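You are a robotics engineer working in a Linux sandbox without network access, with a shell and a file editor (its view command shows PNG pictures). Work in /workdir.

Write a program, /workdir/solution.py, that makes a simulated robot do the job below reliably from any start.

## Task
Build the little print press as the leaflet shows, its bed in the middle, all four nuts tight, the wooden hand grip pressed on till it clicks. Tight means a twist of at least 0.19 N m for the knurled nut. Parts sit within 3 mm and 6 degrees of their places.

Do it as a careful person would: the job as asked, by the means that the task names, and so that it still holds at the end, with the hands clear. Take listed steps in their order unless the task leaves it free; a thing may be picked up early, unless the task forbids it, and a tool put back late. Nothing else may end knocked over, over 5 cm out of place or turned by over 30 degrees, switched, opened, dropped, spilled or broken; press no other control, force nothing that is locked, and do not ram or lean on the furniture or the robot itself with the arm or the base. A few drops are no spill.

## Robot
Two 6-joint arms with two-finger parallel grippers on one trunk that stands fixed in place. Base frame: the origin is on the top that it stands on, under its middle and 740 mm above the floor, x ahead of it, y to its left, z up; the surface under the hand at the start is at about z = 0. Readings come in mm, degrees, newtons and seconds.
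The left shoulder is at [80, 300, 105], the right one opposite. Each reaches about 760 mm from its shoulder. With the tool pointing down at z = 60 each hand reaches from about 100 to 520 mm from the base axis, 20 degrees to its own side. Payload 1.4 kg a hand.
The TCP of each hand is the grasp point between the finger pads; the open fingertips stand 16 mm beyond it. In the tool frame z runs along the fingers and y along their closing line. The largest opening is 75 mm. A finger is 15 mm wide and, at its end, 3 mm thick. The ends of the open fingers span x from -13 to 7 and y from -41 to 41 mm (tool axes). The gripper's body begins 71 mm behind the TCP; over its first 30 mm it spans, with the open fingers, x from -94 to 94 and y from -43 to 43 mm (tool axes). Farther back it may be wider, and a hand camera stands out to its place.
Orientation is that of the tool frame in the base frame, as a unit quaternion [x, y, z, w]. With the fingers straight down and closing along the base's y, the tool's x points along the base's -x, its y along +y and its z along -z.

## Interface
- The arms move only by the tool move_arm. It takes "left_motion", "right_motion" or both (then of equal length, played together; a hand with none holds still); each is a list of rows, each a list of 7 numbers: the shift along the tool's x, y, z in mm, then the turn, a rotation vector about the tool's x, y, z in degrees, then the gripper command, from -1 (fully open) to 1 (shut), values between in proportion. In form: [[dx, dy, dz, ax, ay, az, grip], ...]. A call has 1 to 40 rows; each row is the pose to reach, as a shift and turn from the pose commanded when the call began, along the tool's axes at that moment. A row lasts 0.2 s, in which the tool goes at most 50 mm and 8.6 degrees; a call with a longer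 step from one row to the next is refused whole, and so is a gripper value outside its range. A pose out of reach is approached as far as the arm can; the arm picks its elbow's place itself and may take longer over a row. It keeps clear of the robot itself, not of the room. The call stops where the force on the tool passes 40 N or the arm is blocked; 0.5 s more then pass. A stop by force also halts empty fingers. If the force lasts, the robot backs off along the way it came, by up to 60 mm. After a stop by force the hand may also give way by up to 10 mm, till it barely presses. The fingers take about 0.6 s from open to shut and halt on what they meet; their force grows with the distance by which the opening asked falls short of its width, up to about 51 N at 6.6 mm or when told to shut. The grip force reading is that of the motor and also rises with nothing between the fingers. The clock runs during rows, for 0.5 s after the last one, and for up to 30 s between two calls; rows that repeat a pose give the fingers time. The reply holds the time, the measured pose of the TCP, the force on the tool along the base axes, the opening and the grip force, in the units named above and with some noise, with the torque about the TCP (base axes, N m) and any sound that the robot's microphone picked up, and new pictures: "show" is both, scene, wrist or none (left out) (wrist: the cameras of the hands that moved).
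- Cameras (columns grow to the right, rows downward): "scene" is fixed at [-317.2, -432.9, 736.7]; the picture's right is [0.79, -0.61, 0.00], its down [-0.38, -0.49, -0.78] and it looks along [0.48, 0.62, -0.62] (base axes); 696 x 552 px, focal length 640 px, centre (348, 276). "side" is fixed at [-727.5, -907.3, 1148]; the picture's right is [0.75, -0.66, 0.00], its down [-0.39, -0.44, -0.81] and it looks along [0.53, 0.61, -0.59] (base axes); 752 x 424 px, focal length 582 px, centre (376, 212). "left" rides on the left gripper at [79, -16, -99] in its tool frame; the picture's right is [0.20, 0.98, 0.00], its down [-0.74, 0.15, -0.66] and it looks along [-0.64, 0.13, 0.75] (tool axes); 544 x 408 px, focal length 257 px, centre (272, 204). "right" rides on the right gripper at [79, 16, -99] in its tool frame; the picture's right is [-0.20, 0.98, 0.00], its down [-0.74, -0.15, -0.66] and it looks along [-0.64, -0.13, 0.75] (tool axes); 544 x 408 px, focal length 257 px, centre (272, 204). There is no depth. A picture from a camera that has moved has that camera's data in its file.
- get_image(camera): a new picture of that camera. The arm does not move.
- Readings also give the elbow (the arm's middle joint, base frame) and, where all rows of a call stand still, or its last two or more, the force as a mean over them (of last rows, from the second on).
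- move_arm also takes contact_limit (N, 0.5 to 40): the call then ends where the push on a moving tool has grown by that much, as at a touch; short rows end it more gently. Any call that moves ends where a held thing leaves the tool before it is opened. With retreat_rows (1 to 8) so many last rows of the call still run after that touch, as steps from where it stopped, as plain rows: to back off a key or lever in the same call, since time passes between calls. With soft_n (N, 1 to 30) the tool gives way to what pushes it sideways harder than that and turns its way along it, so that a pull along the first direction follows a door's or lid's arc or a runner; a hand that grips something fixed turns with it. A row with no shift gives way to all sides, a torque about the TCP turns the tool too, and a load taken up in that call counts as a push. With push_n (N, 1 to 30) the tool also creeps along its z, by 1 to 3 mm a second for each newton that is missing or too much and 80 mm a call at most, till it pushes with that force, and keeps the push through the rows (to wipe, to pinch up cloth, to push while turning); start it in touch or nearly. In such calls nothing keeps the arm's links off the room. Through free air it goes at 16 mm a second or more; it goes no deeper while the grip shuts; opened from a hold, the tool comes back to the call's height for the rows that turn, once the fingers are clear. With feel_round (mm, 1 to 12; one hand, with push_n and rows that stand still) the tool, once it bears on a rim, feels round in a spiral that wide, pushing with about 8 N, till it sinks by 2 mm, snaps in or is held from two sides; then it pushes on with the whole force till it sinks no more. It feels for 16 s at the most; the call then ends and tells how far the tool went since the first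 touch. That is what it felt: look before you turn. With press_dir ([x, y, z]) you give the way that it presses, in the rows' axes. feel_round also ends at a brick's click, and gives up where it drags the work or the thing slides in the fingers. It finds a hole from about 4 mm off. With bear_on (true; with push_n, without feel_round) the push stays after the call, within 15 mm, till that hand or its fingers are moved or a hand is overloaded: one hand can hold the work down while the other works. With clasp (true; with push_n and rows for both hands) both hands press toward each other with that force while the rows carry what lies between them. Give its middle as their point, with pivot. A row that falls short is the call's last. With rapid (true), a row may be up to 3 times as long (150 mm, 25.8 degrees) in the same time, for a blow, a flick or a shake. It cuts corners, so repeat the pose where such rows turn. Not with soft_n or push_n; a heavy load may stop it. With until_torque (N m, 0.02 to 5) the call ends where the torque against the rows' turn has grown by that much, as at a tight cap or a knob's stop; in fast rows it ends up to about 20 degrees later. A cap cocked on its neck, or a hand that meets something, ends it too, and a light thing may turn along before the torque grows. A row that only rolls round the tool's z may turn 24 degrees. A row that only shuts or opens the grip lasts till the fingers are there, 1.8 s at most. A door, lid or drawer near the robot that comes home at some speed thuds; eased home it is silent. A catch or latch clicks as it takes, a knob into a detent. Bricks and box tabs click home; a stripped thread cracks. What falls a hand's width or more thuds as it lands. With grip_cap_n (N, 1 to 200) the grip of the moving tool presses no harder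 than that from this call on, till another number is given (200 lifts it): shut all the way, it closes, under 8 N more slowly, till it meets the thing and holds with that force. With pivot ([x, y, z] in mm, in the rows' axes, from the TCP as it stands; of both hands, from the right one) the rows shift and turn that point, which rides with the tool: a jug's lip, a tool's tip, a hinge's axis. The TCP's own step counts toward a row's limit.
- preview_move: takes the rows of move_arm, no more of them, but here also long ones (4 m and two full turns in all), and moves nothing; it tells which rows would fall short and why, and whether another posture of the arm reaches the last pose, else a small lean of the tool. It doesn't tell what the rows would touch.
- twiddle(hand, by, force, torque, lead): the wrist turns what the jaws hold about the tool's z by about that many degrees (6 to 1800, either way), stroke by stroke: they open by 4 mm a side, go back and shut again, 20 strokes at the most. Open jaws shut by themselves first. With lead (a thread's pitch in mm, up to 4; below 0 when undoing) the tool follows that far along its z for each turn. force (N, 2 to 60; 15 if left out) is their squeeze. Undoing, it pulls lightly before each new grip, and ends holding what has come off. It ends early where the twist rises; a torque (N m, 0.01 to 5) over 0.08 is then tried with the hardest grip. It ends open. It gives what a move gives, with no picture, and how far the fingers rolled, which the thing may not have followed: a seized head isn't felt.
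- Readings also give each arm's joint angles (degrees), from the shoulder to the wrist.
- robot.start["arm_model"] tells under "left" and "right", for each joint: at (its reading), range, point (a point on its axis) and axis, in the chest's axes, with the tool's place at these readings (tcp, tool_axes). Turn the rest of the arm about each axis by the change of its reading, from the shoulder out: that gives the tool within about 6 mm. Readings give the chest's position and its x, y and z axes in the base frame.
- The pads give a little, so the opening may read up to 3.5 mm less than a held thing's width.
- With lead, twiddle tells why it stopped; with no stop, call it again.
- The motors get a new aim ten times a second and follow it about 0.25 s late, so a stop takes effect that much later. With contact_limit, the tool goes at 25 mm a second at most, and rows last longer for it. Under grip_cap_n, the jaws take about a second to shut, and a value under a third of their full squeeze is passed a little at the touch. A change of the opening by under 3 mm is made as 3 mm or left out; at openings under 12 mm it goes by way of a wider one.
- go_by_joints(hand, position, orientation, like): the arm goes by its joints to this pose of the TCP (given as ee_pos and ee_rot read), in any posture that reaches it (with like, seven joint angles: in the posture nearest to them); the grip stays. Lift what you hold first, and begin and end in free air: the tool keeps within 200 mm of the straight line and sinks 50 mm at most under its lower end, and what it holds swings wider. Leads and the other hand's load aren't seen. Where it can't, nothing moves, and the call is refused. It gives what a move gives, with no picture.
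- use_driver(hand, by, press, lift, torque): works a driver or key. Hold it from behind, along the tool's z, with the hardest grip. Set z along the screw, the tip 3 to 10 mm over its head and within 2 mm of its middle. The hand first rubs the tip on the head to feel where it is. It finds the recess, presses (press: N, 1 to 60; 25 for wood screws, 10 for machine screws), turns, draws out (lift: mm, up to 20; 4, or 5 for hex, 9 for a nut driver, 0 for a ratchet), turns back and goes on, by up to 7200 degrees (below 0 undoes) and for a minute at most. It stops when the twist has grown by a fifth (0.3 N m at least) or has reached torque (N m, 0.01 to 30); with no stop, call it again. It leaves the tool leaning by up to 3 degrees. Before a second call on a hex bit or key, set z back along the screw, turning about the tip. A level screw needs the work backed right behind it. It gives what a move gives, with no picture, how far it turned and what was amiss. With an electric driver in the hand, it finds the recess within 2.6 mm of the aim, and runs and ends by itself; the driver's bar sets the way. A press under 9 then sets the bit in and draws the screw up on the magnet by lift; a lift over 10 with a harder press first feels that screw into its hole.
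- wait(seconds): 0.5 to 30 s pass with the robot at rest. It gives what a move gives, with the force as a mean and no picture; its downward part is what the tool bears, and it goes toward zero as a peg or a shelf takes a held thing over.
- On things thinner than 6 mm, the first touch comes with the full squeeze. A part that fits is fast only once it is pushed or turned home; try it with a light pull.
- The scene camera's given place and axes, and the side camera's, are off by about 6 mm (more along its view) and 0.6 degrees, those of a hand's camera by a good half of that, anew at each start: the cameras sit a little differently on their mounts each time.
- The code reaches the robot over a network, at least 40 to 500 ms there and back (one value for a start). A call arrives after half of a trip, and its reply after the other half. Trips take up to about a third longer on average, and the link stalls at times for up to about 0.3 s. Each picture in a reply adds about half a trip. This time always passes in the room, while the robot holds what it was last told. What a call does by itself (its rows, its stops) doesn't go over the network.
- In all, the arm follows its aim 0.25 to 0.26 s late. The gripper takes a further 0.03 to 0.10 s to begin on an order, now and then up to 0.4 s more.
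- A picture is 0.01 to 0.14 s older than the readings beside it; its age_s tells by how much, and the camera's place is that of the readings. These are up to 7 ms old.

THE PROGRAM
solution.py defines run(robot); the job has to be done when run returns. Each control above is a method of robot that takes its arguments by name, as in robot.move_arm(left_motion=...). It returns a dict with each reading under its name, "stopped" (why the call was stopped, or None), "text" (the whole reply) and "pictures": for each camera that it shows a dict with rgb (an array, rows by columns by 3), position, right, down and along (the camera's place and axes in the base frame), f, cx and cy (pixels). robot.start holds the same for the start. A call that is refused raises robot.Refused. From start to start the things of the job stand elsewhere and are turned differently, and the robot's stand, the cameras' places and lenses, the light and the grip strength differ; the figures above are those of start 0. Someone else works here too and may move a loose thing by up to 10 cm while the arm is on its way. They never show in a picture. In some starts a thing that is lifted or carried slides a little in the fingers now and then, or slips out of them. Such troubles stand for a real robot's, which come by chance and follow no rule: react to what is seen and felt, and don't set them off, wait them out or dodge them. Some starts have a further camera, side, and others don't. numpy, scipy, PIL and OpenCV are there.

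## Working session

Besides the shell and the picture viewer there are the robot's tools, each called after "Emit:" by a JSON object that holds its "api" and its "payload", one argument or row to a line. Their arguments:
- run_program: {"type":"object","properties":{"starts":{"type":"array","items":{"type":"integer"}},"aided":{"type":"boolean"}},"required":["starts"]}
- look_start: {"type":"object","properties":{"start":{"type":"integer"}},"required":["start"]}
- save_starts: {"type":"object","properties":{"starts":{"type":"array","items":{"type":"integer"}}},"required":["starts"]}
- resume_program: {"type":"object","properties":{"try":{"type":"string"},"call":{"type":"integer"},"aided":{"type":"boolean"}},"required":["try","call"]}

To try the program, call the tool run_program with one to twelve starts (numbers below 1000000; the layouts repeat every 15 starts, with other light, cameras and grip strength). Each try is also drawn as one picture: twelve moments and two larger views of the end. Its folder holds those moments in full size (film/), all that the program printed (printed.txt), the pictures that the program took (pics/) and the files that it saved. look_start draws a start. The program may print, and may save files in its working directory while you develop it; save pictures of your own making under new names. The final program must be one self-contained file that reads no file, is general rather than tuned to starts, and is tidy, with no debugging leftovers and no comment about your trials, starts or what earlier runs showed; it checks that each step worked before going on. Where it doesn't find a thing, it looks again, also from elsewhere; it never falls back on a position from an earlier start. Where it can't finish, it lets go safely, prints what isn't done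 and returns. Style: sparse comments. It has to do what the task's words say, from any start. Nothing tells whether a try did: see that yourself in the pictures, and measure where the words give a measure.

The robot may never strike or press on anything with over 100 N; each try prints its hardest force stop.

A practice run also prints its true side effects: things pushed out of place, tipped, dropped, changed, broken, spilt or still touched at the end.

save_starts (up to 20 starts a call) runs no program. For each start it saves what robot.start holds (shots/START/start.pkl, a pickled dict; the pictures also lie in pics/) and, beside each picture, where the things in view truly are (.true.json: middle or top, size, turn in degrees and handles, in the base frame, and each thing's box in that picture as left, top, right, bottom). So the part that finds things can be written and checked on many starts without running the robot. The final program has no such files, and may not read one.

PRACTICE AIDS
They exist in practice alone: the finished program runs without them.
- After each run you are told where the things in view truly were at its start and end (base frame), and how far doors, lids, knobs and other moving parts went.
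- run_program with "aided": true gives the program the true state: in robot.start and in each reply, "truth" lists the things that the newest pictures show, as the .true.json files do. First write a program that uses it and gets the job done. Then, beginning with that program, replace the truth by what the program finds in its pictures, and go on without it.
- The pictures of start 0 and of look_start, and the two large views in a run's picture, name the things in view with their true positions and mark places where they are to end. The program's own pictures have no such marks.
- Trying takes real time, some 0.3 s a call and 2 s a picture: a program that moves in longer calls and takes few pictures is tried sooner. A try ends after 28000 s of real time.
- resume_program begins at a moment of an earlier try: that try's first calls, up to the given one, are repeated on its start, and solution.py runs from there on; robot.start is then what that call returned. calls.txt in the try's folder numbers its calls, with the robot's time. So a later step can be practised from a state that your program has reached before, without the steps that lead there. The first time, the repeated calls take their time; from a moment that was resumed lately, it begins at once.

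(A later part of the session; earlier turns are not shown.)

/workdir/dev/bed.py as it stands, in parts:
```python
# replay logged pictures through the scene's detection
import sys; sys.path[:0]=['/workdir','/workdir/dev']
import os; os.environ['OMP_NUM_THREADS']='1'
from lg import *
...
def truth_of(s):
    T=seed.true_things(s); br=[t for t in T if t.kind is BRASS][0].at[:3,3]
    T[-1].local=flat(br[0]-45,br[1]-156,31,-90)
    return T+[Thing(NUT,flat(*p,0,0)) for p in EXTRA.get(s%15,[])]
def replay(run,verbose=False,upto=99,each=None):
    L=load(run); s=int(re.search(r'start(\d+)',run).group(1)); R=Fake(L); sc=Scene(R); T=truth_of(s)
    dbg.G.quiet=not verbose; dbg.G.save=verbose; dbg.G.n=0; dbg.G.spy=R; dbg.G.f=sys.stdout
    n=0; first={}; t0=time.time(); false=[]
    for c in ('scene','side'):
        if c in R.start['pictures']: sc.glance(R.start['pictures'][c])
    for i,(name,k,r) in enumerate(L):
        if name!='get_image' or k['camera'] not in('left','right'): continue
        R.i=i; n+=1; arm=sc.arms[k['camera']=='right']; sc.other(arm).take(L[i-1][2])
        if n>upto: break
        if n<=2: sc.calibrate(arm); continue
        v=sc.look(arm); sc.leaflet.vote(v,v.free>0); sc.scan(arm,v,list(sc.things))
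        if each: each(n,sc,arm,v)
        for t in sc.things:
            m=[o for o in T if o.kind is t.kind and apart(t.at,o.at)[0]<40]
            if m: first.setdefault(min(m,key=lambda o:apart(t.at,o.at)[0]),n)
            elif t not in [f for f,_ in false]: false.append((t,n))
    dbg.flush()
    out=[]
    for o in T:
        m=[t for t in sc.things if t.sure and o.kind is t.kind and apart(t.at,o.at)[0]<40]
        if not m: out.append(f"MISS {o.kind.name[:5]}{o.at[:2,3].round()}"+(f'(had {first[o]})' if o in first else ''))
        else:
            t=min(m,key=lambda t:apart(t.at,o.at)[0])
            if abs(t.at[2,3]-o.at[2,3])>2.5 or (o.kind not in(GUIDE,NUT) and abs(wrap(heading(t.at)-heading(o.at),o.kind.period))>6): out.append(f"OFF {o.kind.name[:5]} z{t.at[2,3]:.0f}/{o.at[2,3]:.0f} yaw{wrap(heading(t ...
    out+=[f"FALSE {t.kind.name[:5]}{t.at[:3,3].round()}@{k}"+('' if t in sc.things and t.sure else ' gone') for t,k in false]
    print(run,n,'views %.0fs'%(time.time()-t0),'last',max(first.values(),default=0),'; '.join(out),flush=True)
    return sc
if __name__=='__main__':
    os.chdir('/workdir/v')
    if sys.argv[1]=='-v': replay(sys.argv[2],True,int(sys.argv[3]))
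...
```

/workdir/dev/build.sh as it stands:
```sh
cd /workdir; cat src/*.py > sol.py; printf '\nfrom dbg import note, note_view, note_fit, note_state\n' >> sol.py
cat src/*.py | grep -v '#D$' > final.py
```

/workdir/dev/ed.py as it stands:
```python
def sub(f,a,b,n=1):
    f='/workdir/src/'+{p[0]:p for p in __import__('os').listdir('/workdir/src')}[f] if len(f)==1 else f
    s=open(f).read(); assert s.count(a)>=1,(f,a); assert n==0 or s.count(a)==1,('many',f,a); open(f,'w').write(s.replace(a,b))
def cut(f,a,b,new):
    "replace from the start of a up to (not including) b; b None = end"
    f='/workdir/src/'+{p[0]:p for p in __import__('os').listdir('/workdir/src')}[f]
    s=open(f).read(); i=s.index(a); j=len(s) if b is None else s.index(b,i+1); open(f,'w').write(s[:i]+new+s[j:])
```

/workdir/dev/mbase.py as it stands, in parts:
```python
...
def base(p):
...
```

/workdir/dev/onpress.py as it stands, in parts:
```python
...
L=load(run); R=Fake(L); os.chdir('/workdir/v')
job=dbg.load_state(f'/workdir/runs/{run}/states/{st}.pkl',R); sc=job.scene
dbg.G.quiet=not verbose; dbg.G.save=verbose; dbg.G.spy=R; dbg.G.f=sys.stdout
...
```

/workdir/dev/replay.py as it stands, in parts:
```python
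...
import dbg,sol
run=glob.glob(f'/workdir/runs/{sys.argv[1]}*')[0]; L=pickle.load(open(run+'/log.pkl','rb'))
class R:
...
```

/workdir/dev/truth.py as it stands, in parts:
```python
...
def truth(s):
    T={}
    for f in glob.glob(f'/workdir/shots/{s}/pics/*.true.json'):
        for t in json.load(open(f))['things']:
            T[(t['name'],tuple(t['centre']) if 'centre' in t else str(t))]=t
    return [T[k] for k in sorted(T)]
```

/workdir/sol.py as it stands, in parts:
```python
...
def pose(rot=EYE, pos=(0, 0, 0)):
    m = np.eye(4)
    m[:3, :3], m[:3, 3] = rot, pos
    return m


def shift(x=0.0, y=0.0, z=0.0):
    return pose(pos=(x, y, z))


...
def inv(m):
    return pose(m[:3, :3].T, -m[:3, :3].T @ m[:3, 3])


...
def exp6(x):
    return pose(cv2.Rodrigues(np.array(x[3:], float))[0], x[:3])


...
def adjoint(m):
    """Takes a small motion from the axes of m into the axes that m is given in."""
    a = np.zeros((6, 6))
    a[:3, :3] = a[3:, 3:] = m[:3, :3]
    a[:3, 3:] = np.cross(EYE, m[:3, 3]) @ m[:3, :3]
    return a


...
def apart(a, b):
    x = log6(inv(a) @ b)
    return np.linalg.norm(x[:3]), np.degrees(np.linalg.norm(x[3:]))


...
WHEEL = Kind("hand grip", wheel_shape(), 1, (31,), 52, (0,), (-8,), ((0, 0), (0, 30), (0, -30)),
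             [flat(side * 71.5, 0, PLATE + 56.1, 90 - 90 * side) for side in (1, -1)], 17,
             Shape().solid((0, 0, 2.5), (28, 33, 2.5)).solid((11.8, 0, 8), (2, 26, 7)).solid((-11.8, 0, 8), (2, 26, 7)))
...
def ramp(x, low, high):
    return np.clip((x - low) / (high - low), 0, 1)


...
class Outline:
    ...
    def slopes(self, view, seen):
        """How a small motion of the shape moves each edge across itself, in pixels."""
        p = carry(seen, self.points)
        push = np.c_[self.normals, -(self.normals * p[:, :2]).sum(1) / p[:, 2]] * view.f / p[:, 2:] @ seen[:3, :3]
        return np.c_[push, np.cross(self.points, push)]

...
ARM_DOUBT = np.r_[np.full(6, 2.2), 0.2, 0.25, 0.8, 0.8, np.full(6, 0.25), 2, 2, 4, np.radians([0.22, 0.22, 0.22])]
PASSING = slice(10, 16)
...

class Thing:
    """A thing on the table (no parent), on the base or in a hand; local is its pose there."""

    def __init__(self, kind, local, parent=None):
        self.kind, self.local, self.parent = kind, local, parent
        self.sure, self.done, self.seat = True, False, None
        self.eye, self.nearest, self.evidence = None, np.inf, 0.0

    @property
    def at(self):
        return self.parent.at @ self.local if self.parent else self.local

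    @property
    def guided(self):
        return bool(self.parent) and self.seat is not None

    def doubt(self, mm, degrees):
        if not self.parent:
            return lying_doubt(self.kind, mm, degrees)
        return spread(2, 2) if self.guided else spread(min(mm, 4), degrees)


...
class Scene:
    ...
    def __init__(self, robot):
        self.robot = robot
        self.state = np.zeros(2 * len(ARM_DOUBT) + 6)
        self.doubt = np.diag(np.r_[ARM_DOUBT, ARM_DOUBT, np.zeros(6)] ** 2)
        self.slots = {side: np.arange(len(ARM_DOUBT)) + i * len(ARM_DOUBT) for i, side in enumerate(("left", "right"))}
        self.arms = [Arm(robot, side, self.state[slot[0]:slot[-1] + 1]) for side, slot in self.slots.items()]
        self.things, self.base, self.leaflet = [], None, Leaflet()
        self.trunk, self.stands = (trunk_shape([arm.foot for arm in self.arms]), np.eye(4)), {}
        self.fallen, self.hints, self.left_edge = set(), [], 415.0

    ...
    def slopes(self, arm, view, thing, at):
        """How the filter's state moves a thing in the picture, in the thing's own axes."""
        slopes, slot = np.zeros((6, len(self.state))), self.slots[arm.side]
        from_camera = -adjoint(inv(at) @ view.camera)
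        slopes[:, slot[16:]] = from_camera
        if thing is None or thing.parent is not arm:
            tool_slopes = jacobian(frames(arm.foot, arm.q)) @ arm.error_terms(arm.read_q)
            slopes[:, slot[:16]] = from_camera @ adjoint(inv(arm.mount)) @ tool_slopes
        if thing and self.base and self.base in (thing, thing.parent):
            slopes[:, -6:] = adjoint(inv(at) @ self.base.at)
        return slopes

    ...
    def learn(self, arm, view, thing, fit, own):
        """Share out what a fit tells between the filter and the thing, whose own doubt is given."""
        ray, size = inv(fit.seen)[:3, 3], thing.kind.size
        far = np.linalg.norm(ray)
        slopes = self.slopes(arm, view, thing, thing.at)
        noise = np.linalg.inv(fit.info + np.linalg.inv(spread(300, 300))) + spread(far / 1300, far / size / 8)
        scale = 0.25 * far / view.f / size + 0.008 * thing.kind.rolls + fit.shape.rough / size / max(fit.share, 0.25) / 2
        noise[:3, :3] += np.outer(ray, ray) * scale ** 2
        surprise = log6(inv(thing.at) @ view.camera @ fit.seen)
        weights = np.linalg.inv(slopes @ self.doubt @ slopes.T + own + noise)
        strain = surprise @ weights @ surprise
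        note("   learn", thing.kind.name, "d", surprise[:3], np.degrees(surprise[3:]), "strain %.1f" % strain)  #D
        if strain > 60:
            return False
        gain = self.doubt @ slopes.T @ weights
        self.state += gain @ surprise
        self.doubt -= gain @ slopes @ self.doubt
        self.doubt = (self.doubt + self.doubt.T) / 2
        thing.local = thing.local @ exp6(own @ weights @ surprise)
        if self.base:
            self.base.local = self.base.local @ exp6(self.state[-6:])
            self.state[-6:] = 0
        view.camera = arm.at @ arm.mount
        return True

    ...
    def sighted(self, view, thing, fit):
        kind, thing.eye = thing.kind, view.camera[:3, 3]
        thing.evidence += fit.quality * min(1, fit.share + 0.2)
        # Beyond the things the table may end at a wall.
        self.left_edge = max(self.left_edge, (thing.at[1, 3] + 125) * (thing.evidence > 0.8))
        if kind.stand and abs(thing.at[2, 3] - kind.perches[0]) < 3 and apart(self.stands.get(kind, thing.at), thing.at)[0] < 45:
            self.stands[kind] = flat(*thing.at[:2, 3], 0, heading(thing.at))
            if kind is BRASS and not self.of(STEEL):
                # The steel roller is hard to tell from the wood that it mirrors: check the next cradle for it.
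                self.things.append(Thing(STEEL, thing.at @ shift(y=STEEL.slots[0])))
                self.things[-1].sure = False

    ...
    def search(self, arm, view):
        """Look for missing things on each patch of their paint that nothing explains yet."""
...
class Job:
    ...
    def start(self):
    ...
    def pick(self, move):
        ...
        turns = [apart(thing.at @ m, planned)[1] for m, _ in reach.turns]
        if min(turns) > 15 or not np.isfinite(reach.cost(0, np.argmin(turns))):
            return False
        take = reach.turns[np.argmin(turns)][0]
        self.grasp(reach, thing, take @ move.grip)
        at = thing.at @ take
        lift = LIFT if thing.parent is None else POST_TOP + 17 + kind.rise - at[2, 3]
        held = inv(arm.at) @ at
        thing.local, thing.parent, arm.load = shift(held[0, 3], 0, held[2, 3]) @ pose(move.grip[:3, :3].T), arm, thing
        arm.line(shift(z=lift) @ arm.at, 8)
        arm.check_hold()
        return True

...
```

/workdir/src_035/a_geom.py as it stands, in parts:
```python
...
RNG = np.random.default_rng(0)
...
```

```bash
cd /workdir && sed -n 1,215p runs/038_start111/out.txt | cut -c1-150 | grep -vE "anew .* q 0\.[0-6]" | grep -v found | sed 's/^\[[0-9 ]*\] *//' | head -150
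```

```text
view 1 left tcp [398.7 297.  132.1] gap 75.00 q [ -0.  25. -18.  82.  -0.  -1.]
measure fingers q 0.92 c 0.00 s 1.00 [394.5 298.4 133.3] yaw -179.8 far 125
learn fingers d [ 4.16  1.39 -1.25] [-0.13 -0.45  0.18] strain 5.3
view 2 right tcp [ 399.4 -297.2  131. ] gap 75.00 q [  0.  25. -17.  82.   0.   1.]
measure fingers q 0.90 c 0.00 s 1.00 [ 405.4 -296.4  128.6] yaw 179.6 far 134
learn fingers d [-5.94  0.83  2.47] [-0.15 -0.65  0.08] strain 7.1
view 3 right tcp [ 391.4 -180.   174.7] gap 75.00 q [ 37.  15.  -7.  78. -24. -65.]
learn nut d [ -8.37 -38.56  73.83] [-2.07  0.39  0.01] strain 38.0
anew steel roller q 0.72 c 0.26 s 0.68 [ 236.7 -180.3  -19.2] yaw 83.6 far 285
learn white guide roller d [  1.63   3.46 -24.94] [ 0.03 -0.17  0.  ] strain 12.7
view 4 left tcp [ 259.9 -146.7  160.7] gap 75.00 q [ -58.   17.   -2.   43.   -8. -106.]
measure white guide roller q 0.93 c 0.72 s 1.00 [ 334.3 -221.4   22.6] yaw 87.0 far 289
learn white guide roller d [-18.16  -0.67  11.62] [-0.78  1.79  3.05] strain 2.0
anew nut q 0.81 c 0.29 s 1.00 [373.5 -59.8   1.9] yaw 0.5 far 322
learn nut d [-1.24 -0.61  1.86] [-0.27  1.51  0.  ] strain 0.5
anew short bearing block q 0.87 c 0.65 s 0.73 [ 138.8 -106.8   -7.7] yaw 163.7 far 277
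learn short bearing block d [ 2.01 -0.57 -7.66] [-1.5  -0.24 -0.  ] strain 6.9
anew brass roller q 0.86 c 0.80 s 1.00 [ 276.4 -201.4   20.7] yaw -91.5 far 263
learn brass roller d [ 0.3   0.4  -1.31] [ 0.05  2.36 -0.  ] strain 10.7
anew lino block q 0.79 c 0.09 s 1.00 [ 216.8 -155.4   11.9] yaw 87.7 far 255
anew white guide roller q 0.91 c 0.83 s 1.00 [ 365.7 -226.2    6.3] yaw 81.9 far 319
learn white guide roller d [-1.07 -2.9  -4.35] [-0.04 -0.95 -0.  ] strain 1.1
anew lino block q 0.91 c 0.99 s 0.78 [382.3 -66.9  -6. ] yaw 90.2 far 334
learn lino block d [ 1.53 -3.94 -5.97] [ 1.35  1.01 -0.01] strain 6.6
view 5 right tcp [ 352.86 -319.98  166.3 ] gap 75.00 q [-16.   1.  -5.  85.   8.  45.]
anew nut q 0.91 c 1.00 s 1.00 [ 320.3 -308.7  -15.3] yaw 1.2 far 296
learn nut d [  0.12  -3.04 -15.31] [-4.3  -0.78 -0.03] strain 6.4
anew nut q 0.73 c 0.95 s 1.00 [ 499.2 -245.8  -20.3] yaw -0.3 far 353
learn nut d [ 12.18   0.39 -20.3 ] [ 1.5   0.05 -0.  ] strain 5.8
anew white guide roller q 0.80 c 0.94 s 0.63 [ 395.1 -220.2    8. ] yaw 75.2 far 290
anew hand grip q 0.76 c 0.87 s 1.00 [ 251.3 -338.1    4.3] yaw -96.7 far 302
learn hand grip d [  8.89  -5.24 -26.68] [-0.07  3.34  0.  ] strain 28.3
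view 6 right tcp [150.34 -74.67 172.31] gap 75.00 q [ 34. -19.  29.  81.  36.  97.]
measure short bearing block q 0.93 c 0.64 s 1.00 [ 122.6 -115.6   -5.2] yaw 160.4 far 317
learn short bearing block d [11.09 11.59 -5.23] [ 2.7  -2.59 -3.54] strain 5.1
anew press base q 0.77 c 0.86 s 0.89 [207.8  40.6  -5.4] yaw 63.6 far 326
learn press base d [ 1.56  0.27 -5.36] [ 4.84  1.4  -0.06] strain 50.2
view 7 left tcp [251.21 246.86 151.7 ] gap 75.00 q [-56. -14.  32.  74.  41.  33.]
anew tall bearing block q 0.94 c 0.87 s 0.80 [232.  247.3  -7.8] yaw 25.6 far 264
learn tall bearing block d [ 1.02 -1.48 -7.82] [ 4.48  3.11 -0.12] strain 9.7
anew bed q 0.97 c 0.97 s 0.83 [362.  317.   13.8] yaw 89.9 far 305
learn bed d [-0.14  0.61  0.77] [-0.22 -0.01 -0.  ] strain 0.2
view 8 left tcp [334.73 120.81 149.67] gap 75.00 q [-33.  12.  -5.  77. -16.  72.]
measure press base q 0.90 c 0.61 s 0.75 [193.5  36.4   2.6] yaw 68.4 far 324
learn press base d [-10.82   5.47   2.56] [0.03 0.21 0.86] strain 6.1
measure brass roller q 0.89 c 0.65 s 1.00 [ 280.4 -199.8   21.8] yaw -90.2 far 473
learn brass roller d [-1.94  4.05 -0.21] [-0.03 -0.21  1.83] strain 1.0
measure steel roller q 0.88 c 0.49 s 1.00 [ 217.6 -200.7   22.4] yaw -90.8 far 485
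learn steel roller d [1.08 1.29 0.44] [-0.01 -0.19  1.17] strain 0.5
measure lino block q 1.00 c 0.98 s 0.89 [378.5 -65.5  -1. ] yaw 92.2 far 366
learn lino block d [ 1.92  2.16 -1.04] [ 0.05 -0.06  2.37] strain 1.7
anew yoke q 0.98 c 0.87 s 0.45 [378.4 147.6  -0.4] yaw 149.1 far 236
view 9 right tcp [ 318.44 -352.89  150.97] gap 75.00 q [ -9. -14.  19.  69. -20.  52.]
anew nut q 0.82 c 0.73 s 1.00 [ 411.9 -423.    -3.5] yaw -0.9 far 310
learn nut d [ 2.32 -3.03 -3.47] [ 1.79 -2.8   0.04] strain 3.8
anew hand grip q 0.85 c 0.90 s 0.45 [ 269.3 -355.6   24.1] yaw -90.5 far 215
view 10 left tcp [225.99 206.94 154.98] gap 75.00 q [-28. -27.  28.  71.  10. -60.]
measure bed q 0.96 c 0.98 s 0.93 [357.9 310.2   7.9] yaw 89.1 far 347
learn bed d [-6.8   3.78 -5.1 ] [ 0.27  0.04 -0.75] strain 7.0
measure tall bearing block q 0.95 c 0.97 s 1.00 [244.4 232.6  -1.1] yaw 25.9 far 264
learn tall bearing block d [-3.43 -2.43 -1.15] [-0.38 -0.39 -0.59] strain 3.6
anew short bearing block q 1.00 c 0.95 s 1.00 [229.9 380.7   0. ] yaw 67.3 far 336
learn short bearing block d [-0.04 -0.    0.04] [-0.25 -0.04 -0.  ] strain 0.1
anew tall bearing block q 0.96 c 1.00 s 0.86 [150.7 377.6  -1.4] yaw 51.5 far 323
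learn tall bearing block d [ 1.08  0.8  -1.35] [-0.05 -0.29 -0.  ] strain 1.1
anew yoke q 0.98 c 0.63 s 1.00 [375.3 146.6  -0.4] yaw 149.4 far 326
learn yoke d [-0.34 -0.19 -0.38] [-0.03  0.06  0.  ] strain 0.0
view 11 right tcp [357.29  21.28 166.01] gap 75.00 q [ 42.  13. -18.  63.  -1.  24.]
measure bed q 0.70 c 0.83 s 0.42 [331.8 302.7  -5. ] yaw 88.6 far 403
learn bed d [ -9.97  27.82 -17.99] [ 2.91  2.01 -0.92] strain 17.9
measure nut q 0.19 c 0.00 s 0.85 [ 387.7 -108.4    4.3] yaw -0.2 far 277
view 12 left tcp [189.09  -2.55 164.36] gap 75.00 q [-44.  18.  -1.  77. -41. -41.]
measure press base q 0.93 c 0.58 s 0.79 [200.3  29.4   3.1] yaw 67.9 far 280
learn press base d [-8.46 -5.81  3.11] [-0.64  1.94  0.31] strain 10.1
measure short bearing block q 0.98 c 0.72 s 1.00 [ 136.9 -117.3    0.9] yaw 165.9 far 318
learn short bearing block d [-4.04  9.1   0.96] [ 0.29 -0.17  3.58] strain 9.5
view 13 left tcp [148.44 421.19 154.12] gap 75.00 q [ 13. -36.  38.  81.  19.  72.]
measure short bearing block q 0.97 c 0.77 s 1.00 [223.8 374.8  -2.7] yaw 66.8 far 304
learn short bearing block d [-7.82  3.32 -2.66] [ 0.33  0.03 -0.44] strain 5.4
anew yoke q 1.00 c 0.74 s 0.66 [ 72.4 450.5   0.1] yaw 150.7 far 264
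learn yoke d [-0.01  0.    0.13] [ 0.05 -0.35  0.  ] strain 0.0
view 14 left tcp [209.79 369.22 157.28] gap 75.00 q [ 79. -39.  47.  70. -49. -26.]
measure short bearing block q 0.95 c 0.83 s 0.97 [229.1 371.3  -4.5] yaw 67.4 far 268
learn short bearing block d [-4.   -4.25 -4.46] [ 1.11 -1.14  0.51] strain 13.5
measure tall bearing block q 0.90 c 0.82 s 1.00 [151.5 367.7  -2.1] yaw 52.2 far 256
learn tall bearing block d [-6.46 -6.28 -2.11] [ 1.49 -1.19  0.71] strain 22.9
view 15 right tcp [ -25.69 -463.24  204.65] gap 75.00 q [-71. -38.  39.  79. -44. -48.]
view 16 right tcp [ 352.54 -321.34  163.46] gap 75.00 q [-18.   1.   1.  82.  11.  47.]
measure hand grip q 0.65 c 0.93 s 0.86 [ 264.6 -355.7   25.9] yaw -90.7 far 272
learn hand grip d [18.63 13.1  -5.04] [ 0.52 -0.42  6.53] strain 28.1
measure nut q 0.79 c 1.00 s 1.00 [ 321.9 -309.3   -0.6] yaw 1.0 far 280
learn nut d [  3.63 -10.14  -0.57] [-1.03 -0.39 -0.21] strain 8.0
anew nut q 0.84 c 0.90 s 1.00 [ 497.1 -238.4  -11.5] yaw 0.0 far 337
learn nut d [  7.4    0.27 -11.48] [ 1.11  0.88 -0.01] strain 3.1
anew nut q 0.70 c 0.96 s 0.99 [ 384.1 -412.8   -8.6] yaw -0.0 far 335
PLAN short bearing block left cost 1.97 from [ 136.   -114.42    0.01] to [217.97  84.61  14.15] grip [ 5.41  0.   27.4 ] 15.00 True 0 0
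view 17 left tcp [ 120.28 -108.46   93.68] gap 75.00 q [-82.  32. -20.  73.  12. -65.]
measure short bearing block q 0.95 c 0.90 s 1.00 [ 146.1 -119.1    2.9] yaw 166.1 far 209
learn short bearing block d [-10.97   1.98   2.91] [-0.16 -0.68  0.5 ] strain 10.7
measure press base q 0.83 c 0.47 s 0.58 [203.9  34.7   2. ] yaw 68.3 far 282
learn press base d [ 1.13 -5.97  1.99] [ 0.54 -0.18  0.1 ] strain 9.2
view 18 left tcp [ 142.46 -119.     57.06] gap 30.50 q [-79.  35. -17.  66.  12. -63.]
measure short bearing block q 0.87 c 0.84 s 1.00 [ 143.2 -120.6    0.2] yaw 166.3 far 166
learn short bearing block d [0.16 1.61 0.24] [-0.17 -0.43  0.41] strain 1.6
GRIP short bearing block gap 15.20 off [-0.6  -0.17  0.01]
view 19 left tcp [228.93  78.78 156.69] gap 15.20 q [-52.   0.   6.  71.   5. -28.]
measure press base q 0.94 c 0.67 s 0.43 [199.6  36.1   0.9] yaw 68.8 far 250
learn press base d [1.62 3.74 0.61] [-0.16 -0.04  0.18] strain 4.7
measure short bearing block q 0.95 c 0.91 s 0.61 [223.4  79.7 129.3] yaw -21.4 far 138
learn short bearing block d [-0.33  0.02  0.58] [-0.2   0.5   0.08] strain 0.6
view 20 left tcp [226.9   80.48 140.72] gap 15.20 q [-53.  -1.  11.  68.   6. -29.]
measure press base q 0.95 c 0.65 s 0.46 [200.3  33.7   0.9] yaw 68.8 far 236
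learn press base d [-0.65  0.65  0.55] [-0.11  0.18 -0.16] strain 1.1
measure short bearing block q 0.96 c 0.92 s 0.61 [221.2  83.3 113.4] yaw -21.0 far 138
learn short bearing block d [-0.03 -0.    0.02] [-0.06  0.03  0.02] strain 0.0
peck short bearing block dist 88.00 aim 88.00 [-0.3 -0.8  0.7]
view 21 left tcp [226.53  79.47  41.7 ] gap 15.20 q [-53.   2.  32.  44.   6. -29.]
```

```bash
cd /workdir && sed -n 1,89p src/a_geom.py | grep -A12 -E "^def (exp6|log6|adjoint|spread)" | head -50; cat dev/seed.py | head -30; cat > dev/surv.py <<'E'
# replay the opening survey of logged runs; errors against truth. python dev/surv.py PATTERN...
import sys; sys.path[:0]=['/workdir','/workdir/dev']
import os; os.environ['OMP_NUM_THREADS']='1'
from bed import *
import glob, multiprocessing as mp, io, contextlib
def one(d):
    run=os.path.basename(d); n=0
    for l in open(d+'/out.txt'):
        m=re.search(r'\] view (\d+)',l)
        if m: n=int(m[1])
        if 'PLAN' in l: break
    strains=[]; note0=sol.note
    def note(*a):
        if a[0]=='   learn' and a[1]!='fingers': strains.append(float(a[-1].split()[1]))
    sol.note=note; sol.RNG.bit_generator.state=np.random.default_rng(SEED).bit_generator.state
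    buf=io.StringIO()
    with contextlib.redirect_stdout(buf): sc=replay(run,upto=n+1)
    sol.note=note0
    T=truth_of(int(re.search(r'start(\d+)',run)[1])); errs=[]
    for t in sc.things:
        ds=[np.linalg.norm((t.at-o.at)[:2,3]) for o in T if o.kind is t.kind]
        if t.sure and min(ds)<40 and t.kind is not WHEEL: errs.append(min(ds))
    return np.mean(errs),np.max(errs),sum(s>20 for s in strains),buf.getvalue().strip()
SEED=int(os.environ.get('SEED',1))
if __name__=='__main__':
    os.chdir('/workdir/v'); D=[d for p in sys.argv[1:] for d in sorted(glob.glob('/workdir/runs/'+p)) if os.path.exists(d+'/log.pkl')]
    with mp.Pool(2,maxtasksperchild=1) as P: R=P.map(one,D,1)
    for r in R:
        if r[0]>6 or r[2] or re.search('MISS|FALSE|OFF',r[3]): print('%.1f %.1f %d'%r[:3],re.sub(r' +',' ',r[3])[:200])
    print('N',len(R),'mean err %.2f max %.2f strained %d'%(np.mean([r[0] for r in R]),np.mean([r[1] for r in R]),sum(r[2] for r in R)),'MISS',sum(r[3].count('MISS') for r in R),'FALSE',sum(r[3].count('FALSE') for r in R),'OFF',sum(r[3].count('OFF') for r in R))
E
time python dev/surv.py '03[3458]_*'
```

```text
def exp6(x):
    return pose(cv2.Rodrigues(np.array(x[3:], float))[0], x[:3])


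def log6(m):
    return np.r_[m[:3, 3], Rotation.from_matrix(m[:3, :3]).as_rotvec()]


def adjoint(m):
    """Takes a small motion from the axes of m into the axes that m is given in."""
    a = np.zeros((6, 6))
    a[:3, :3] = a[3:, 3:] = m[:3, :3]
    a[:3, 3:] = np.cross(EYE, m[:3, 3]) @ m[:3, :3]
    return a


def spread(mm, degrees):
    return np.diag(np.r_[np.broadcast_to(mm, 3), np.radians(np.broadcast_to(degrees, 3))] ** 2)


def apart(a, b):
    x = log6(inv(a) @ b)
    return np.linalg.norm(x[:3]), np.degrees(np.linalg.norm(x[3:]))


def between(a, b, mm, degrees):
    """Poses on the straight way from a to b, without a."""
    x = log6(inv(a) @ b)
    n = int(max(1, np.ceil(np.linalg.norm(x[:3]) / mm), np.ceil(np.degrees(np.linalg.norm(x[3:])) / degrees)))
import os,re,dbg
from sol import *
from truth import truth
NAME={'press base':BASE,'short bearing block':SHORT,'tall bearing block':TALL,'yoke':YOKE,'plain steel roller':STEEL,'brass drive roller':BRASS,'white guide roller':GUIDE,'press bed':BED,'lino block':LINO,'knurled nut':NUT}
def start_no(): return int(re.search(r'start(\d+)',os.getcwd()).group(1))
def true_things(s):
    out=[]
    for t in truth(s%15):
        k=NAME[t['name']]; x,y,z=t['centre']; yaw=t['yaw']+(0 if k is BASE else 90)
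        if k in(STEEL,BRASS,GUIDE): yaw=-90
        else: z=t['foot_top_z'][0]
        if k is BASE: z=0
        if k is BRASS: y+=9.5; br=(x,y)
        out.append(Thing(k,flat(x,y,z,yaw)))
    out.append(Thing(WHEEL,flat(br[0]-44,br[1]-160,35,-90)))
    return out
def fill(sc):
    for t in true_things(start_no()):
        if not any(apart(t.at,o.at)[0]<(25 if t.kind in(NUT,GUIDE) else 45) for o in sc.of(t.kind)) and len(sc.of(t.kind))<t.kind.count:
            t.local=shift(*(sc.base.at[:2,3]-[b for b in true_things(start_no()) if b.kind is BASE][0].at[:2,3]))@t.local
            sc.things.append(t); dbg.note('SEEDED',t.kind.name,t.at[:3,3])
            if t.kind.stand: sc.stands[t.kind]=flat(*t.at[:2,3],0,heading(t.at))
def purge(sc):
    T=true_things(start_no())
    for t in list(sc.things):
        if t.kind is not NUT and not any(o.kind is t.kind and apart(t.at,o.at)[0]<35 and abs(t.at[2,3]-o.at[2,3])<4 for o in T):
            sc.things.remove(t); sc.stands.pop(t.kind,None); dbg.note('PURGED',t.kind.name,t.at[:3,3])
7.6 13.8 0 033_start68 11 views 10s last 9
4.4 12.6 0 033_start69 15 views 15s last 13 MISS steel[ 225. -215.](had 10)
8.9 15.5 0 033_start70 14 views 13s last 12
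4.7 8.2 0 033_start71 15 views 18s last 13 FALSE nut[110. 117. -0.]@5 gone; FALSE hand [317. 322. 31.]@5 gone
5.9 9.1 0 033_start72 15 views 17s last 13 FALSE nut[ 521. -246. 0.]@7
6.6 9.0 0 033_start73 13 views 15s last 11 FALSE nut[ 113. -147. 0.]@5
14.8 30.9 0 034_start75 14 views 15s last 12
11.6 22.1 0 034_start79 14 views 18s last 12
6.8 11.9 0 034_start80 10 views 11s last 8
3.7 7.5 0 034_start86 13 views 13s last 11 MISS short[ 81. 112.](had 8); FALSE short[ -5. 106. 0.]@12
7.2 11.4 0 034_start88 18 views 17s last 16 FALSE nut[ 104. -151. 0.]@6
9.8 15.3 0 034_start89 24 views 21s last 9 MISS tall [66. 94.]; FALSE nut[ 464. -526. -0.]@5
16.9 26.0 0 035_start100 14 views 14s last 12 OFF white z10/21 yaw4 e1.4
3.8 5.6 0 035_start91 21 views 19s last 19 FALSE nut[ 402. -234. 0.]@3
6.1 18.6 1 035_start92 24 views 25s last 15 FALSE steel[ 361. -219. 19.]@4 gone
3.5 9.3 0 035_start99 15 views 16s last 13 OFF white z11/21 yaw-1 e2.7; FALSE lino [531. 174. 0.]@5 gone
11.1 25.1 0 038_start105 14 views 13s last 12 FALSE nut[224. -31. 0.]@3 gone; FALSE nut[ 83. 497. -0.]@8 gone
5.5 7.9 0 038_start106 24 views 18s last 12 MISS tall [-32. 271.]; MISS yoke[241. 437.]; FALSE hand [380. 204. 31.]@4 gone; FALSE nut[ 404. -240. 0.]@6
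25.0 34.2 7 038_start107 24 views 34s last 15 MISS brass[ 285. -216.](had 3); OFF lino z0/0 yaw-11 e1.7; MISS steel[ 225. -215.]; MISS bed[370. 310.](had 5); OFF short z-0/0 yaw-12 e1.9; MISS short[ 321. -106.](h
7.0 12.2 1 038_start108 24 views 26s last 16 MISS nut[ 168. -147.]; MISS tall [455. 40.]; FALSE nut[171. 3. -0.]@4
12.4 22.4 0 038_start109 13 views 17s last 11
10.4 35.5 4 038_start111 18 views 23s last 16 MISS nut[442. -84.]; MISS bed[365. 305.](had 7); MISS yoke[381. 139.](had 10); FALSE nut[ 390. -102. 0.]@3 gone; FALSE nut[383. -60. 0.]@4 gone; FALSE nut[ 374. -406.
7.1 14.5 1 038_start112 13 views 10s last 11 OFF brass z22/22 yaw179 e1.6; OFF steel z18/22 yaw-1 e1.7; OFF white z6/11 yaw-5 e1.8
15.3 26.3 0 038_start113 13 views 13s last 11 FALSE nut[222. 81. -0.]@3 gone
5.9 14.3 1 038_start114 21 views 24s last 13 FALSE lino [275. 99. 0.]@4 gone
10.3 21.3 5 038_start115 24 views 30s last 13 MISS nut[ 342. -529.]; FALSE nut[183. -40. 0.]@4
6.5 9.8 0 038_start117 15 views 15s last 12 FALSE nut[ 523. -246. 0.]@10
N 30 mean err 8.42 max 16.01 strained 20 MISS 20 FALSE 40 OFF 8
real	4m38.370s
user	8m48.936s
sys	0m11.716s
```

```bash
cd /workdir && cp -r src src_038 && python - <<'E'
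import sys; sys.path[:0]=['/workdir/dev']
from ed import *
sub('f','''    """A thing on the table (no parent), on the base or in a hand; local is its pose there."""
''','''    """A thing on the table (no parent), on the base or in a hand; local is its pose there.

    anchor tells how a place on the table that was measured by an arm moves when that arm's errors are revised.
    """
''')
sub('f',"""        self.eye, self.nearest, self.evidence = None, np.inf, 0.0
""","""        self.eye, self.nearest, self.evidence = None, np.inf, 0.0
        self.anchor = np.zeros((6, UNKNOWNS))
""")
sub('f',"""class Thing:
""","""UNKNOWNS = 2 * len(ARM_DOUBT) + 6


class Thing:
""")
sub('f',"self.state = np.zeros(2 * len(ARM_DOUBT) + 6)","self.state = np.zeros(UNKNOWNS)")
sub('f',"slopes, slot = np.zeros((6, len(self.state))), self.slots[arm.side]","slopes, slot = adjoint(inv(at)) @ thing.anchor if thing else np.zeros((6, UNKNOWNS)), self.slots[arm.side]")
sub('f',"slopes[:, slot[16:]] = from_camera","slopes[:, slot[16:]] += from_camera")
sub('f',"slopes[:, slot[:16]] = from_camera @","slopes[:, slot[:16]] += from_camera @")
cut('f',"        if strain > 60:","        if self.base:\n            self.base.local = self.base.local @ exp6(self.state[-6:])","""        # A weak fit of a loose thing may be a false one: ask more of it, and leave room to take its step back.
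        loose = thing.parent is None and thing is not self.base
        weakness = loose * ramp(-fit.quality, -0.9, -0.6)
        if strain > 60 - 46 * weakness:
            return False
        gain, false = self.doubt @ slopes.T @ weights, min(0.8, 0.5 * weakness + loose * (strain / 50) ** 2)
        step = gain @ surprise
        self.state += step
        self.doubt += false * np.outer(step, step) - (1 - false) * gain @ slopes @ self.doubt
        self.doubt = (self.doubt + self.doubt.T) / 2
        thing.local = thing.local @ exp6(own @ weights @ surprise)
        for other in self.things:
            move = other.at @ exp6(adjoint(inv(other.at)) @ other.anchor @ step) @ inv(other.at)
            other.local = move @ other.local
            if other.kind in self.stands and apart(self.stands[other.kind], other.at)[0] < 45:
                self.stands[other.kind] = move @ self.stands[other.kind]
        if loose:
            slopes[:, self.slots[arm.side][PASSING]] = 0
            thing.anchor = thing.anchor - adjoint(thing.at) @ own @ np.linalg.inv(own + noise) @ slopes
""")
sub('f',"                self.things[-1].sure = False","                self.things[-1].sure, self.things[-1].anchor = False, thing.anchor")
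sub('h',"        thing.local, thing.parent, arm.load = shift(held[0, 3], 0, held[2, 3]) @ pose(move.grip[:3, :3].T), arm, thing\n","        thing.local, thing.parent, arm.load = shift(held[0, 3], 0, held[2, 3]) @ pose(move.grip[:3, :3].T), arm, thing\n        thing.anchor = 0 * thing.anchor\n")
E
sh dev/build.sh; time python dev/surv.py '03[3458]_*'
```

```text
numpy/linalg/_linalg.py:2792: RuntimeWarning: overflow encountered in dot
  sqnorm = x.dot(x)
/workdir/sol.py:43: RuntimeWarning: overflow encountered in matmul
  return pose(m[:3, :3].T, -m[:3, :3].T @ m[:3, 3])
/workdir/sol.py:71: RuntimeWarning: invalid value encountered in matmul
  x = log6(inv(a) @ b)
numpy/linalg/_linalg.py:2431: RuntimeWarning: invalid value encountered in det
  r = _umath_linalg.det(a, signature=signature)
numpy/linalg/_linalg.py:2431: RuntimeWarning: overflow encountered in det
  r = _umath_linalg.det(a, signature=signature)
numpy/linalg/_linalg.py:2792: RuntimeWarning: overflow encountered in dot
  sqnorm = x.dot(x)
multiprocessing.pool.RemoteTraceback: 
"""
Traceback (most recent call last):
  File "/workdir/dev/surv.py", line 17, in one
    with contextlib.redirect_stdout(buf): sc=replay(run,upto=n+1)
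                                             ~~~~~~^^^^^^^^^^^^^^
  File "/workdir/dev/bed.py", line 30, in replay
    m=[o for o in T if o.kind is t.kind and apart(t.at,o.at)[0]<40]
                                            ~~~~~^^^^^^^^^^^
  File "/workdir/sol.py", line 71, in apart
    x = log6(inv(a) @ b)
  File "/workdir/sol.py", line 55, in log6
    return np.r_[m[:3, 3], Rotation.from_matrix(m[:3, :3]).as_rotvec()]
                           ~~~~~~~~~~~~~~~~~~~~^^^^^^^^^^^
  File "scipy/spatial/transform/_rotation.pyx", line 1143, in scipy.spatial.transform._rotation.Rotation.from_matrix
ValueError: Non-positive determinant (left-handed or null coordinate frame) in rotation matrix 0: [[ 1.79306465e+25  5.74254609e+25 -4.64019557e+23]
 [ 6.22222525e+22  1.99275666e+23 -1.61022314e+21]
 [-1.33729005e+23 -4.28286272e+23  3.46071591e+21]].
"""

The above exception was the direct cause of the following exception:

Traceback (most recent call last):
  File "/workdir/dev/surv.py", line 27, in <module>
    with mp.Pool(2,maxtasksperchild=1) as P: R=P.map(one,D,1)
                                               ~~~~~^^^^^^^^^
ValueError: Non-positive determinant (left-handed or null coordinate frame) in rotation matrix 0: [[ 1.79306465e+25  5.74254609e+25 -4.64019557e+23]
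 [ 6.22222525e+22  1.99275666e+23 -1.61022314e+21]
 [-1.33729005e+23 -4.28286272e+23  3.46071591e+21]].

real	4m24.643s
user	8m14.184s
sys	0m12.083s
```

```bash
cd /workdir && python - <<'E'
import sys; sys.path[:0]=['/workdir/dev']
from ed import *
cut('f',"        for other in self.things:\n            move =","        if loose:\n            slopes[","""        for other in self.things:
            other.local = other.local @ exp6(adjoint(inv(other.at)) @ other.anchor @ step)
            stand = self.stands.get(other.kind)
            if stand is not None and apart(stand, other.at)[0] < 45:
                self.stands[other.kind] = stand @ exp6(adjoint(inv(stand)) @ other.anchor @ step)
""")
E
sh dev/build.sh; time python dev/surv.py '03[3458]_*'
```

```text
9.1 11.3 0 033_start68 11 views 11s last 9
6.3 12.0 0 033_start69 15 views 15s last 13
14.4 20.7 0 033_start70 14 views 16s last 12
2.5 6.3 0 033_start71 15 views 19s last 13 FALSE nut[314. 242. 0.]@5 gone; FALSE hand [319. 321. 31.]@5 gone
5.9 11.1 0 033_start72 15 views 13s last 13 FALSE nut[ 511. -238. -0.]@7
7.7 13.2 0 033_start73 13 views 15s last 11 FALSE nut[ 106. -151. 0.]@5
15.5 28.4 0 034_start75 14 views 15s last 12
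8.4 15.8 0 034_start79 14 views 16s last 12
2.7 4.6 0 034_start86 13 views 12s last 11 MISS short[ 81. 112.](had 8); FALSE short[ -7. 108. 0.]@12
9.2 14.4 0 034_start88 18 views 14s last 16 FALSE nut[ 105. -155. 0.]@6
13.7 17.8 0 034_start89 24 views 17s last 9 MISS tall [66. 94.]; FALSE nut[ 471. -532. -0.]@5
15.2 22.7 0 035_start100 14 views 12s last 11
5.1 6.8 0 035_start91 21 views 19s last 19 FALSE nut[ 403. -238. 0.]@3
7.9 21.2 0 035_start92 24 views 25s last 11 FALSE steel[ 369. -226. 18.]@4 gone
9.1 15.4 0 035_start96 24 views 22s last 11
3.4 6.0 0 035_start97 14 views 13s last 12 OFF white z6/11 yaw4 e0.8; OFF white z6/11 yaw-7 e0.8
6.5 12.5 0 035_start99 15 views 15s last 13 OFF white z11/21 yaw-1 e2.7; FALSE lino [538. 164. 0.]@5 gone
14.2 26.4 0 038_start105 14 views 13s last 12 FALSE nut[222. -36. 0.]@3 gone; FALSE nut[ 81. 494. -0.]@8 gone
4.9 6.0 0 038_start106 24 views 17s last 12 MISS tall [-32. 271.]; MISS yoke[241. 437.]; FALSE nut[ 402. -238. 0.]@6
9.9 23.1 1 038_start107 24 views 17s last 17 FALSE brass[517. 273. 13.]@5 gone
6.2 12.1 0 038_start108 24 views 26s last 13 MISS nut[ 168. -147.]; MISS short[178. 31.]; MISS tall [455. 40.]; FALSE nut[163. 0. -0.]@4
7.8 14.1 0 038_start109 13 views 14s last 11
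3.6 7.7 0 038_start110 16 views 14s last 13 OFF steel z18/22 yaw-1 e0.6
3.9 10.2 1 038_start111 18 views 14s last 13
4.9 9.9 0 038_start112 13 views 8s last 11 OFF white z8/11 yaw4 e0.9
10.8 15.5 0 038_start113 13 views 12s last 11 FALSE nut[222. 81. -0.]@3 gone
6.4 12.8 0 038_start114 21 views 22s last 13 FALSE lino [276. 98. 0.]@4 gone
15.0 26.2 1 038_start115 24 views 22s last 17
5.7 8.6 0 038_start117 15 views 14s last 12 FALSE nut[ 510. -241. -0.]@10
N 30 mean err 7.95 max 13.98 strained 3 MISS 7 FALSE 18 OFF 5
real	4m7.278s
user	7m48.995s
sys	0m11.039s
```

```bash
cd /workdir && python dev/bed.py -v 038_start108 14 2>&1 | grep -E "view|nut|short" | cut -c1-150 | grep -vE "anew .* q 0\.[0-5]" | head -70; python - <<'E'
import cv2,numpy as np
ims=[cv2.imread(f'/workdir/v/views/{n:03d}.jpg') for n in (4,)]
cv2.imwrite('/workdir/v/a.png',ims[0])
E
```

```text
[0 0] view 1 left tcp [398.6 296.9 136.1] gap 75.00 q [ -0.  25. -19.  83.  -0.  -0.]
[0 0] view 2 right tcp [ 399.5 -297.1  131.3] gap 75.00 q [  0.  25. -17.  82.   0.   1.]
[0 0] view 3 right tcp [ 355.3 -309.1  150.2] gap 75.00 q [ 21.  -5.  22.  64. -26. -83.]
[0 0]    anew nut q 0.98 c 1.00 s 1.00 [ 446.  -381.7    7. ] yaw 0.2 far 294
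[0 0]    learn nut d [-3.29  0.98  6.99] [ 1.09  1.85 -0.02] strain 1.8
[0 0] found nut [ 448.82 -383.96    0.  ] 0.20  
[0 0]    anew nut q 0.94 c 1.00 s 1.00 [ 391.7 -326.3    0.3] yaw 0.5 far 275
[0 0]    learn nut d [-0.07 -0.02  0.28] [-0.83  1.72  0.01] strain 0.7
[0 0] found nut [ 393.91 -325.3     0.  ] 0.53  
[0 0] view 4 left tcp [ 260.5 -147.5  161.5] gap 75.00 q [ -58.   17.   -2.   43.   -8. -106.]
[0 0]    anew nut q 0.97 c 1.00 s 1.00 [169.2 -46.9   6.1] yaw -0.1 far 287
[0 0]    learn nut d [ 0.73 -2.47  6.06] [-2.1   0.03  0.  ] strain 2.0
[0 0] found nut [170.66 -44.98   0.01] -0.08  
[0 0]    anew nut q 0.63 c 0.36 s 1.00 [168.2   3.5  -8.1] yaw -0.0 far 319
[0 0]    anew nut q 0.64 c 0.13 s 1.00 [ 233.6 -167.1   -0.5] yaw -0.4 far 270
[0 0]    anew short bearing block q 0.95 c 0.58 s 1.00 [179.5  30.2  -1.5] yaw 68.5 far 327
[0 0]    learn short bearing block d [ 0.93  0.49 -1.51] [-0.24 -0.21 -0.  ] strain 0.2
[0 0] found short bearing block [178.43  30.32  -0.  ] 68.60  
[0 0] view 5 left tcp [184.9  172.92 153.99] gap 75.00 q [-23. -17.  25.  79. -20. -16.]
[0 0]    measure short bearing block q 0.95 c 0.58 s 1.00 [181.3  32.7   2.7] yaw 68.1 far 310
[0 0]    learn short bearing block d [1.89 0.75 2.73] [-0.2   0.15  0.07] strain 0.7
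[0 0] view 6 left tcp [333.97  42.46 183.27] gap 75.00 q [-26.  -0.  16.  41. -31. -49.]
[0 0] view 7 left tcp [445.16 311.82 155.5 ] gap 75.00 q [-3.  5.  6. 48.  9.  0.]
[0 0]    anew short bearing block q 0.96 c 1.00 s 0.72 [465.9 318.4  -1.9] yaw 126.1 far 240
[0 0]    learn short bearing block d [-0.55 -1.26 -1.92] [-0.21 -0.91 -0.  ] strain 2.0
[0 0] found short bearing block [466.97 316.94  -0.01] 126.12  
[0 0] view 8 left tcp [415.67 391.64 154.28] gap 75.00 q [-9. 19.  4. 69. 45. 70.]
[0 0]    measure short bearing block q 0.81 c 0.89 s 0.74 [467.4 316.7  -0.5] yaw 126.2 far 293
[0 0]    learn short bearing block d [-0.44 -0.18 -0.51] [-0.1  -0.73  0.04] strain 0.7
[0 0] view 9 left tcp [324.75 346.39 178.15] gap 75.00 q [ -4.  -8.  12.  81.   7. 100.]
[0 0]    measure short bearing block q 0.93 c 0.87 s 1.00 [468.3 316.1  -1. ] yaw 126.3 far 335
[0 0]    learn short bearing block d [ 1.12 -1.04 -1.04] [ 0.19 -0.18 -0.06] strain 0.3
[0 0] view 10 right tcp [ 436.81 -293.48  158.39] gap 75.00 q [-19.   5.  15.  46.  35.  63.]
[0 0]    measure nut q 0.98 c 1.00 s 0.88 [ 388.8 -329.2    3.1] yaw 1.1 far 279
[0 0]    learn nut d [ 1.14 -0.2   3.08] [ 0.27 -1.61  0.57] strain 0.9
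[0 0] view 11 right tcp [214.51 -77.19 160.13] gap 75.00 q [ 22. -19.  41.  48.  45.  74.]
[0 0]    measure short bearing block q 0.95 c 0.87 s 1.00 [178.5  35.7   0.4] yaw 66.7 far 316
[0 0]    learn short bearing block d [4.9  3.49 0.37] [ 0.03 -0.25 -0.89] strain 2.4
[0 0]    measure nut q 0.97 c 0.92 s 1.00 [165.7 -39.9   0.5] yaw -0.2 far 289
[0 0]    learn nut d [-0.09  4.1   0.53] [-0.37  0.03 -0.07] strain 1.3
[0 0] view 12 left tcp [370.69 302.5  150.21] gap 75.00 q [ 18.  -6.  21.  62. -17. -96.]
[0 0]    measure short bearing block q 0.95 c 0.94 s 1.00 [466.6 307.6  -1.5] yaw 125.3 far 284
[0 0]    learn short bearing block d [-0.59  1.21 -1.54] [-0.02 -0.11  0.14] strain 0.9
[0 0] view 13 left tcp [228.47 464.4  184.04] gap 75.00 q [ 63. -13.  16.  77. -13. -57.]
[0 0] view 14 left tcp [142.68 497.89 178.69] gap 75.00 q [ 61. -39.  35.  56.  18. -37.]
038_start108 15 views 19s last 13 MISS nut[ 168. -147.]; MISS tall [455.  40.]; OFF hand  z31/31 yaw179 e0.8
```

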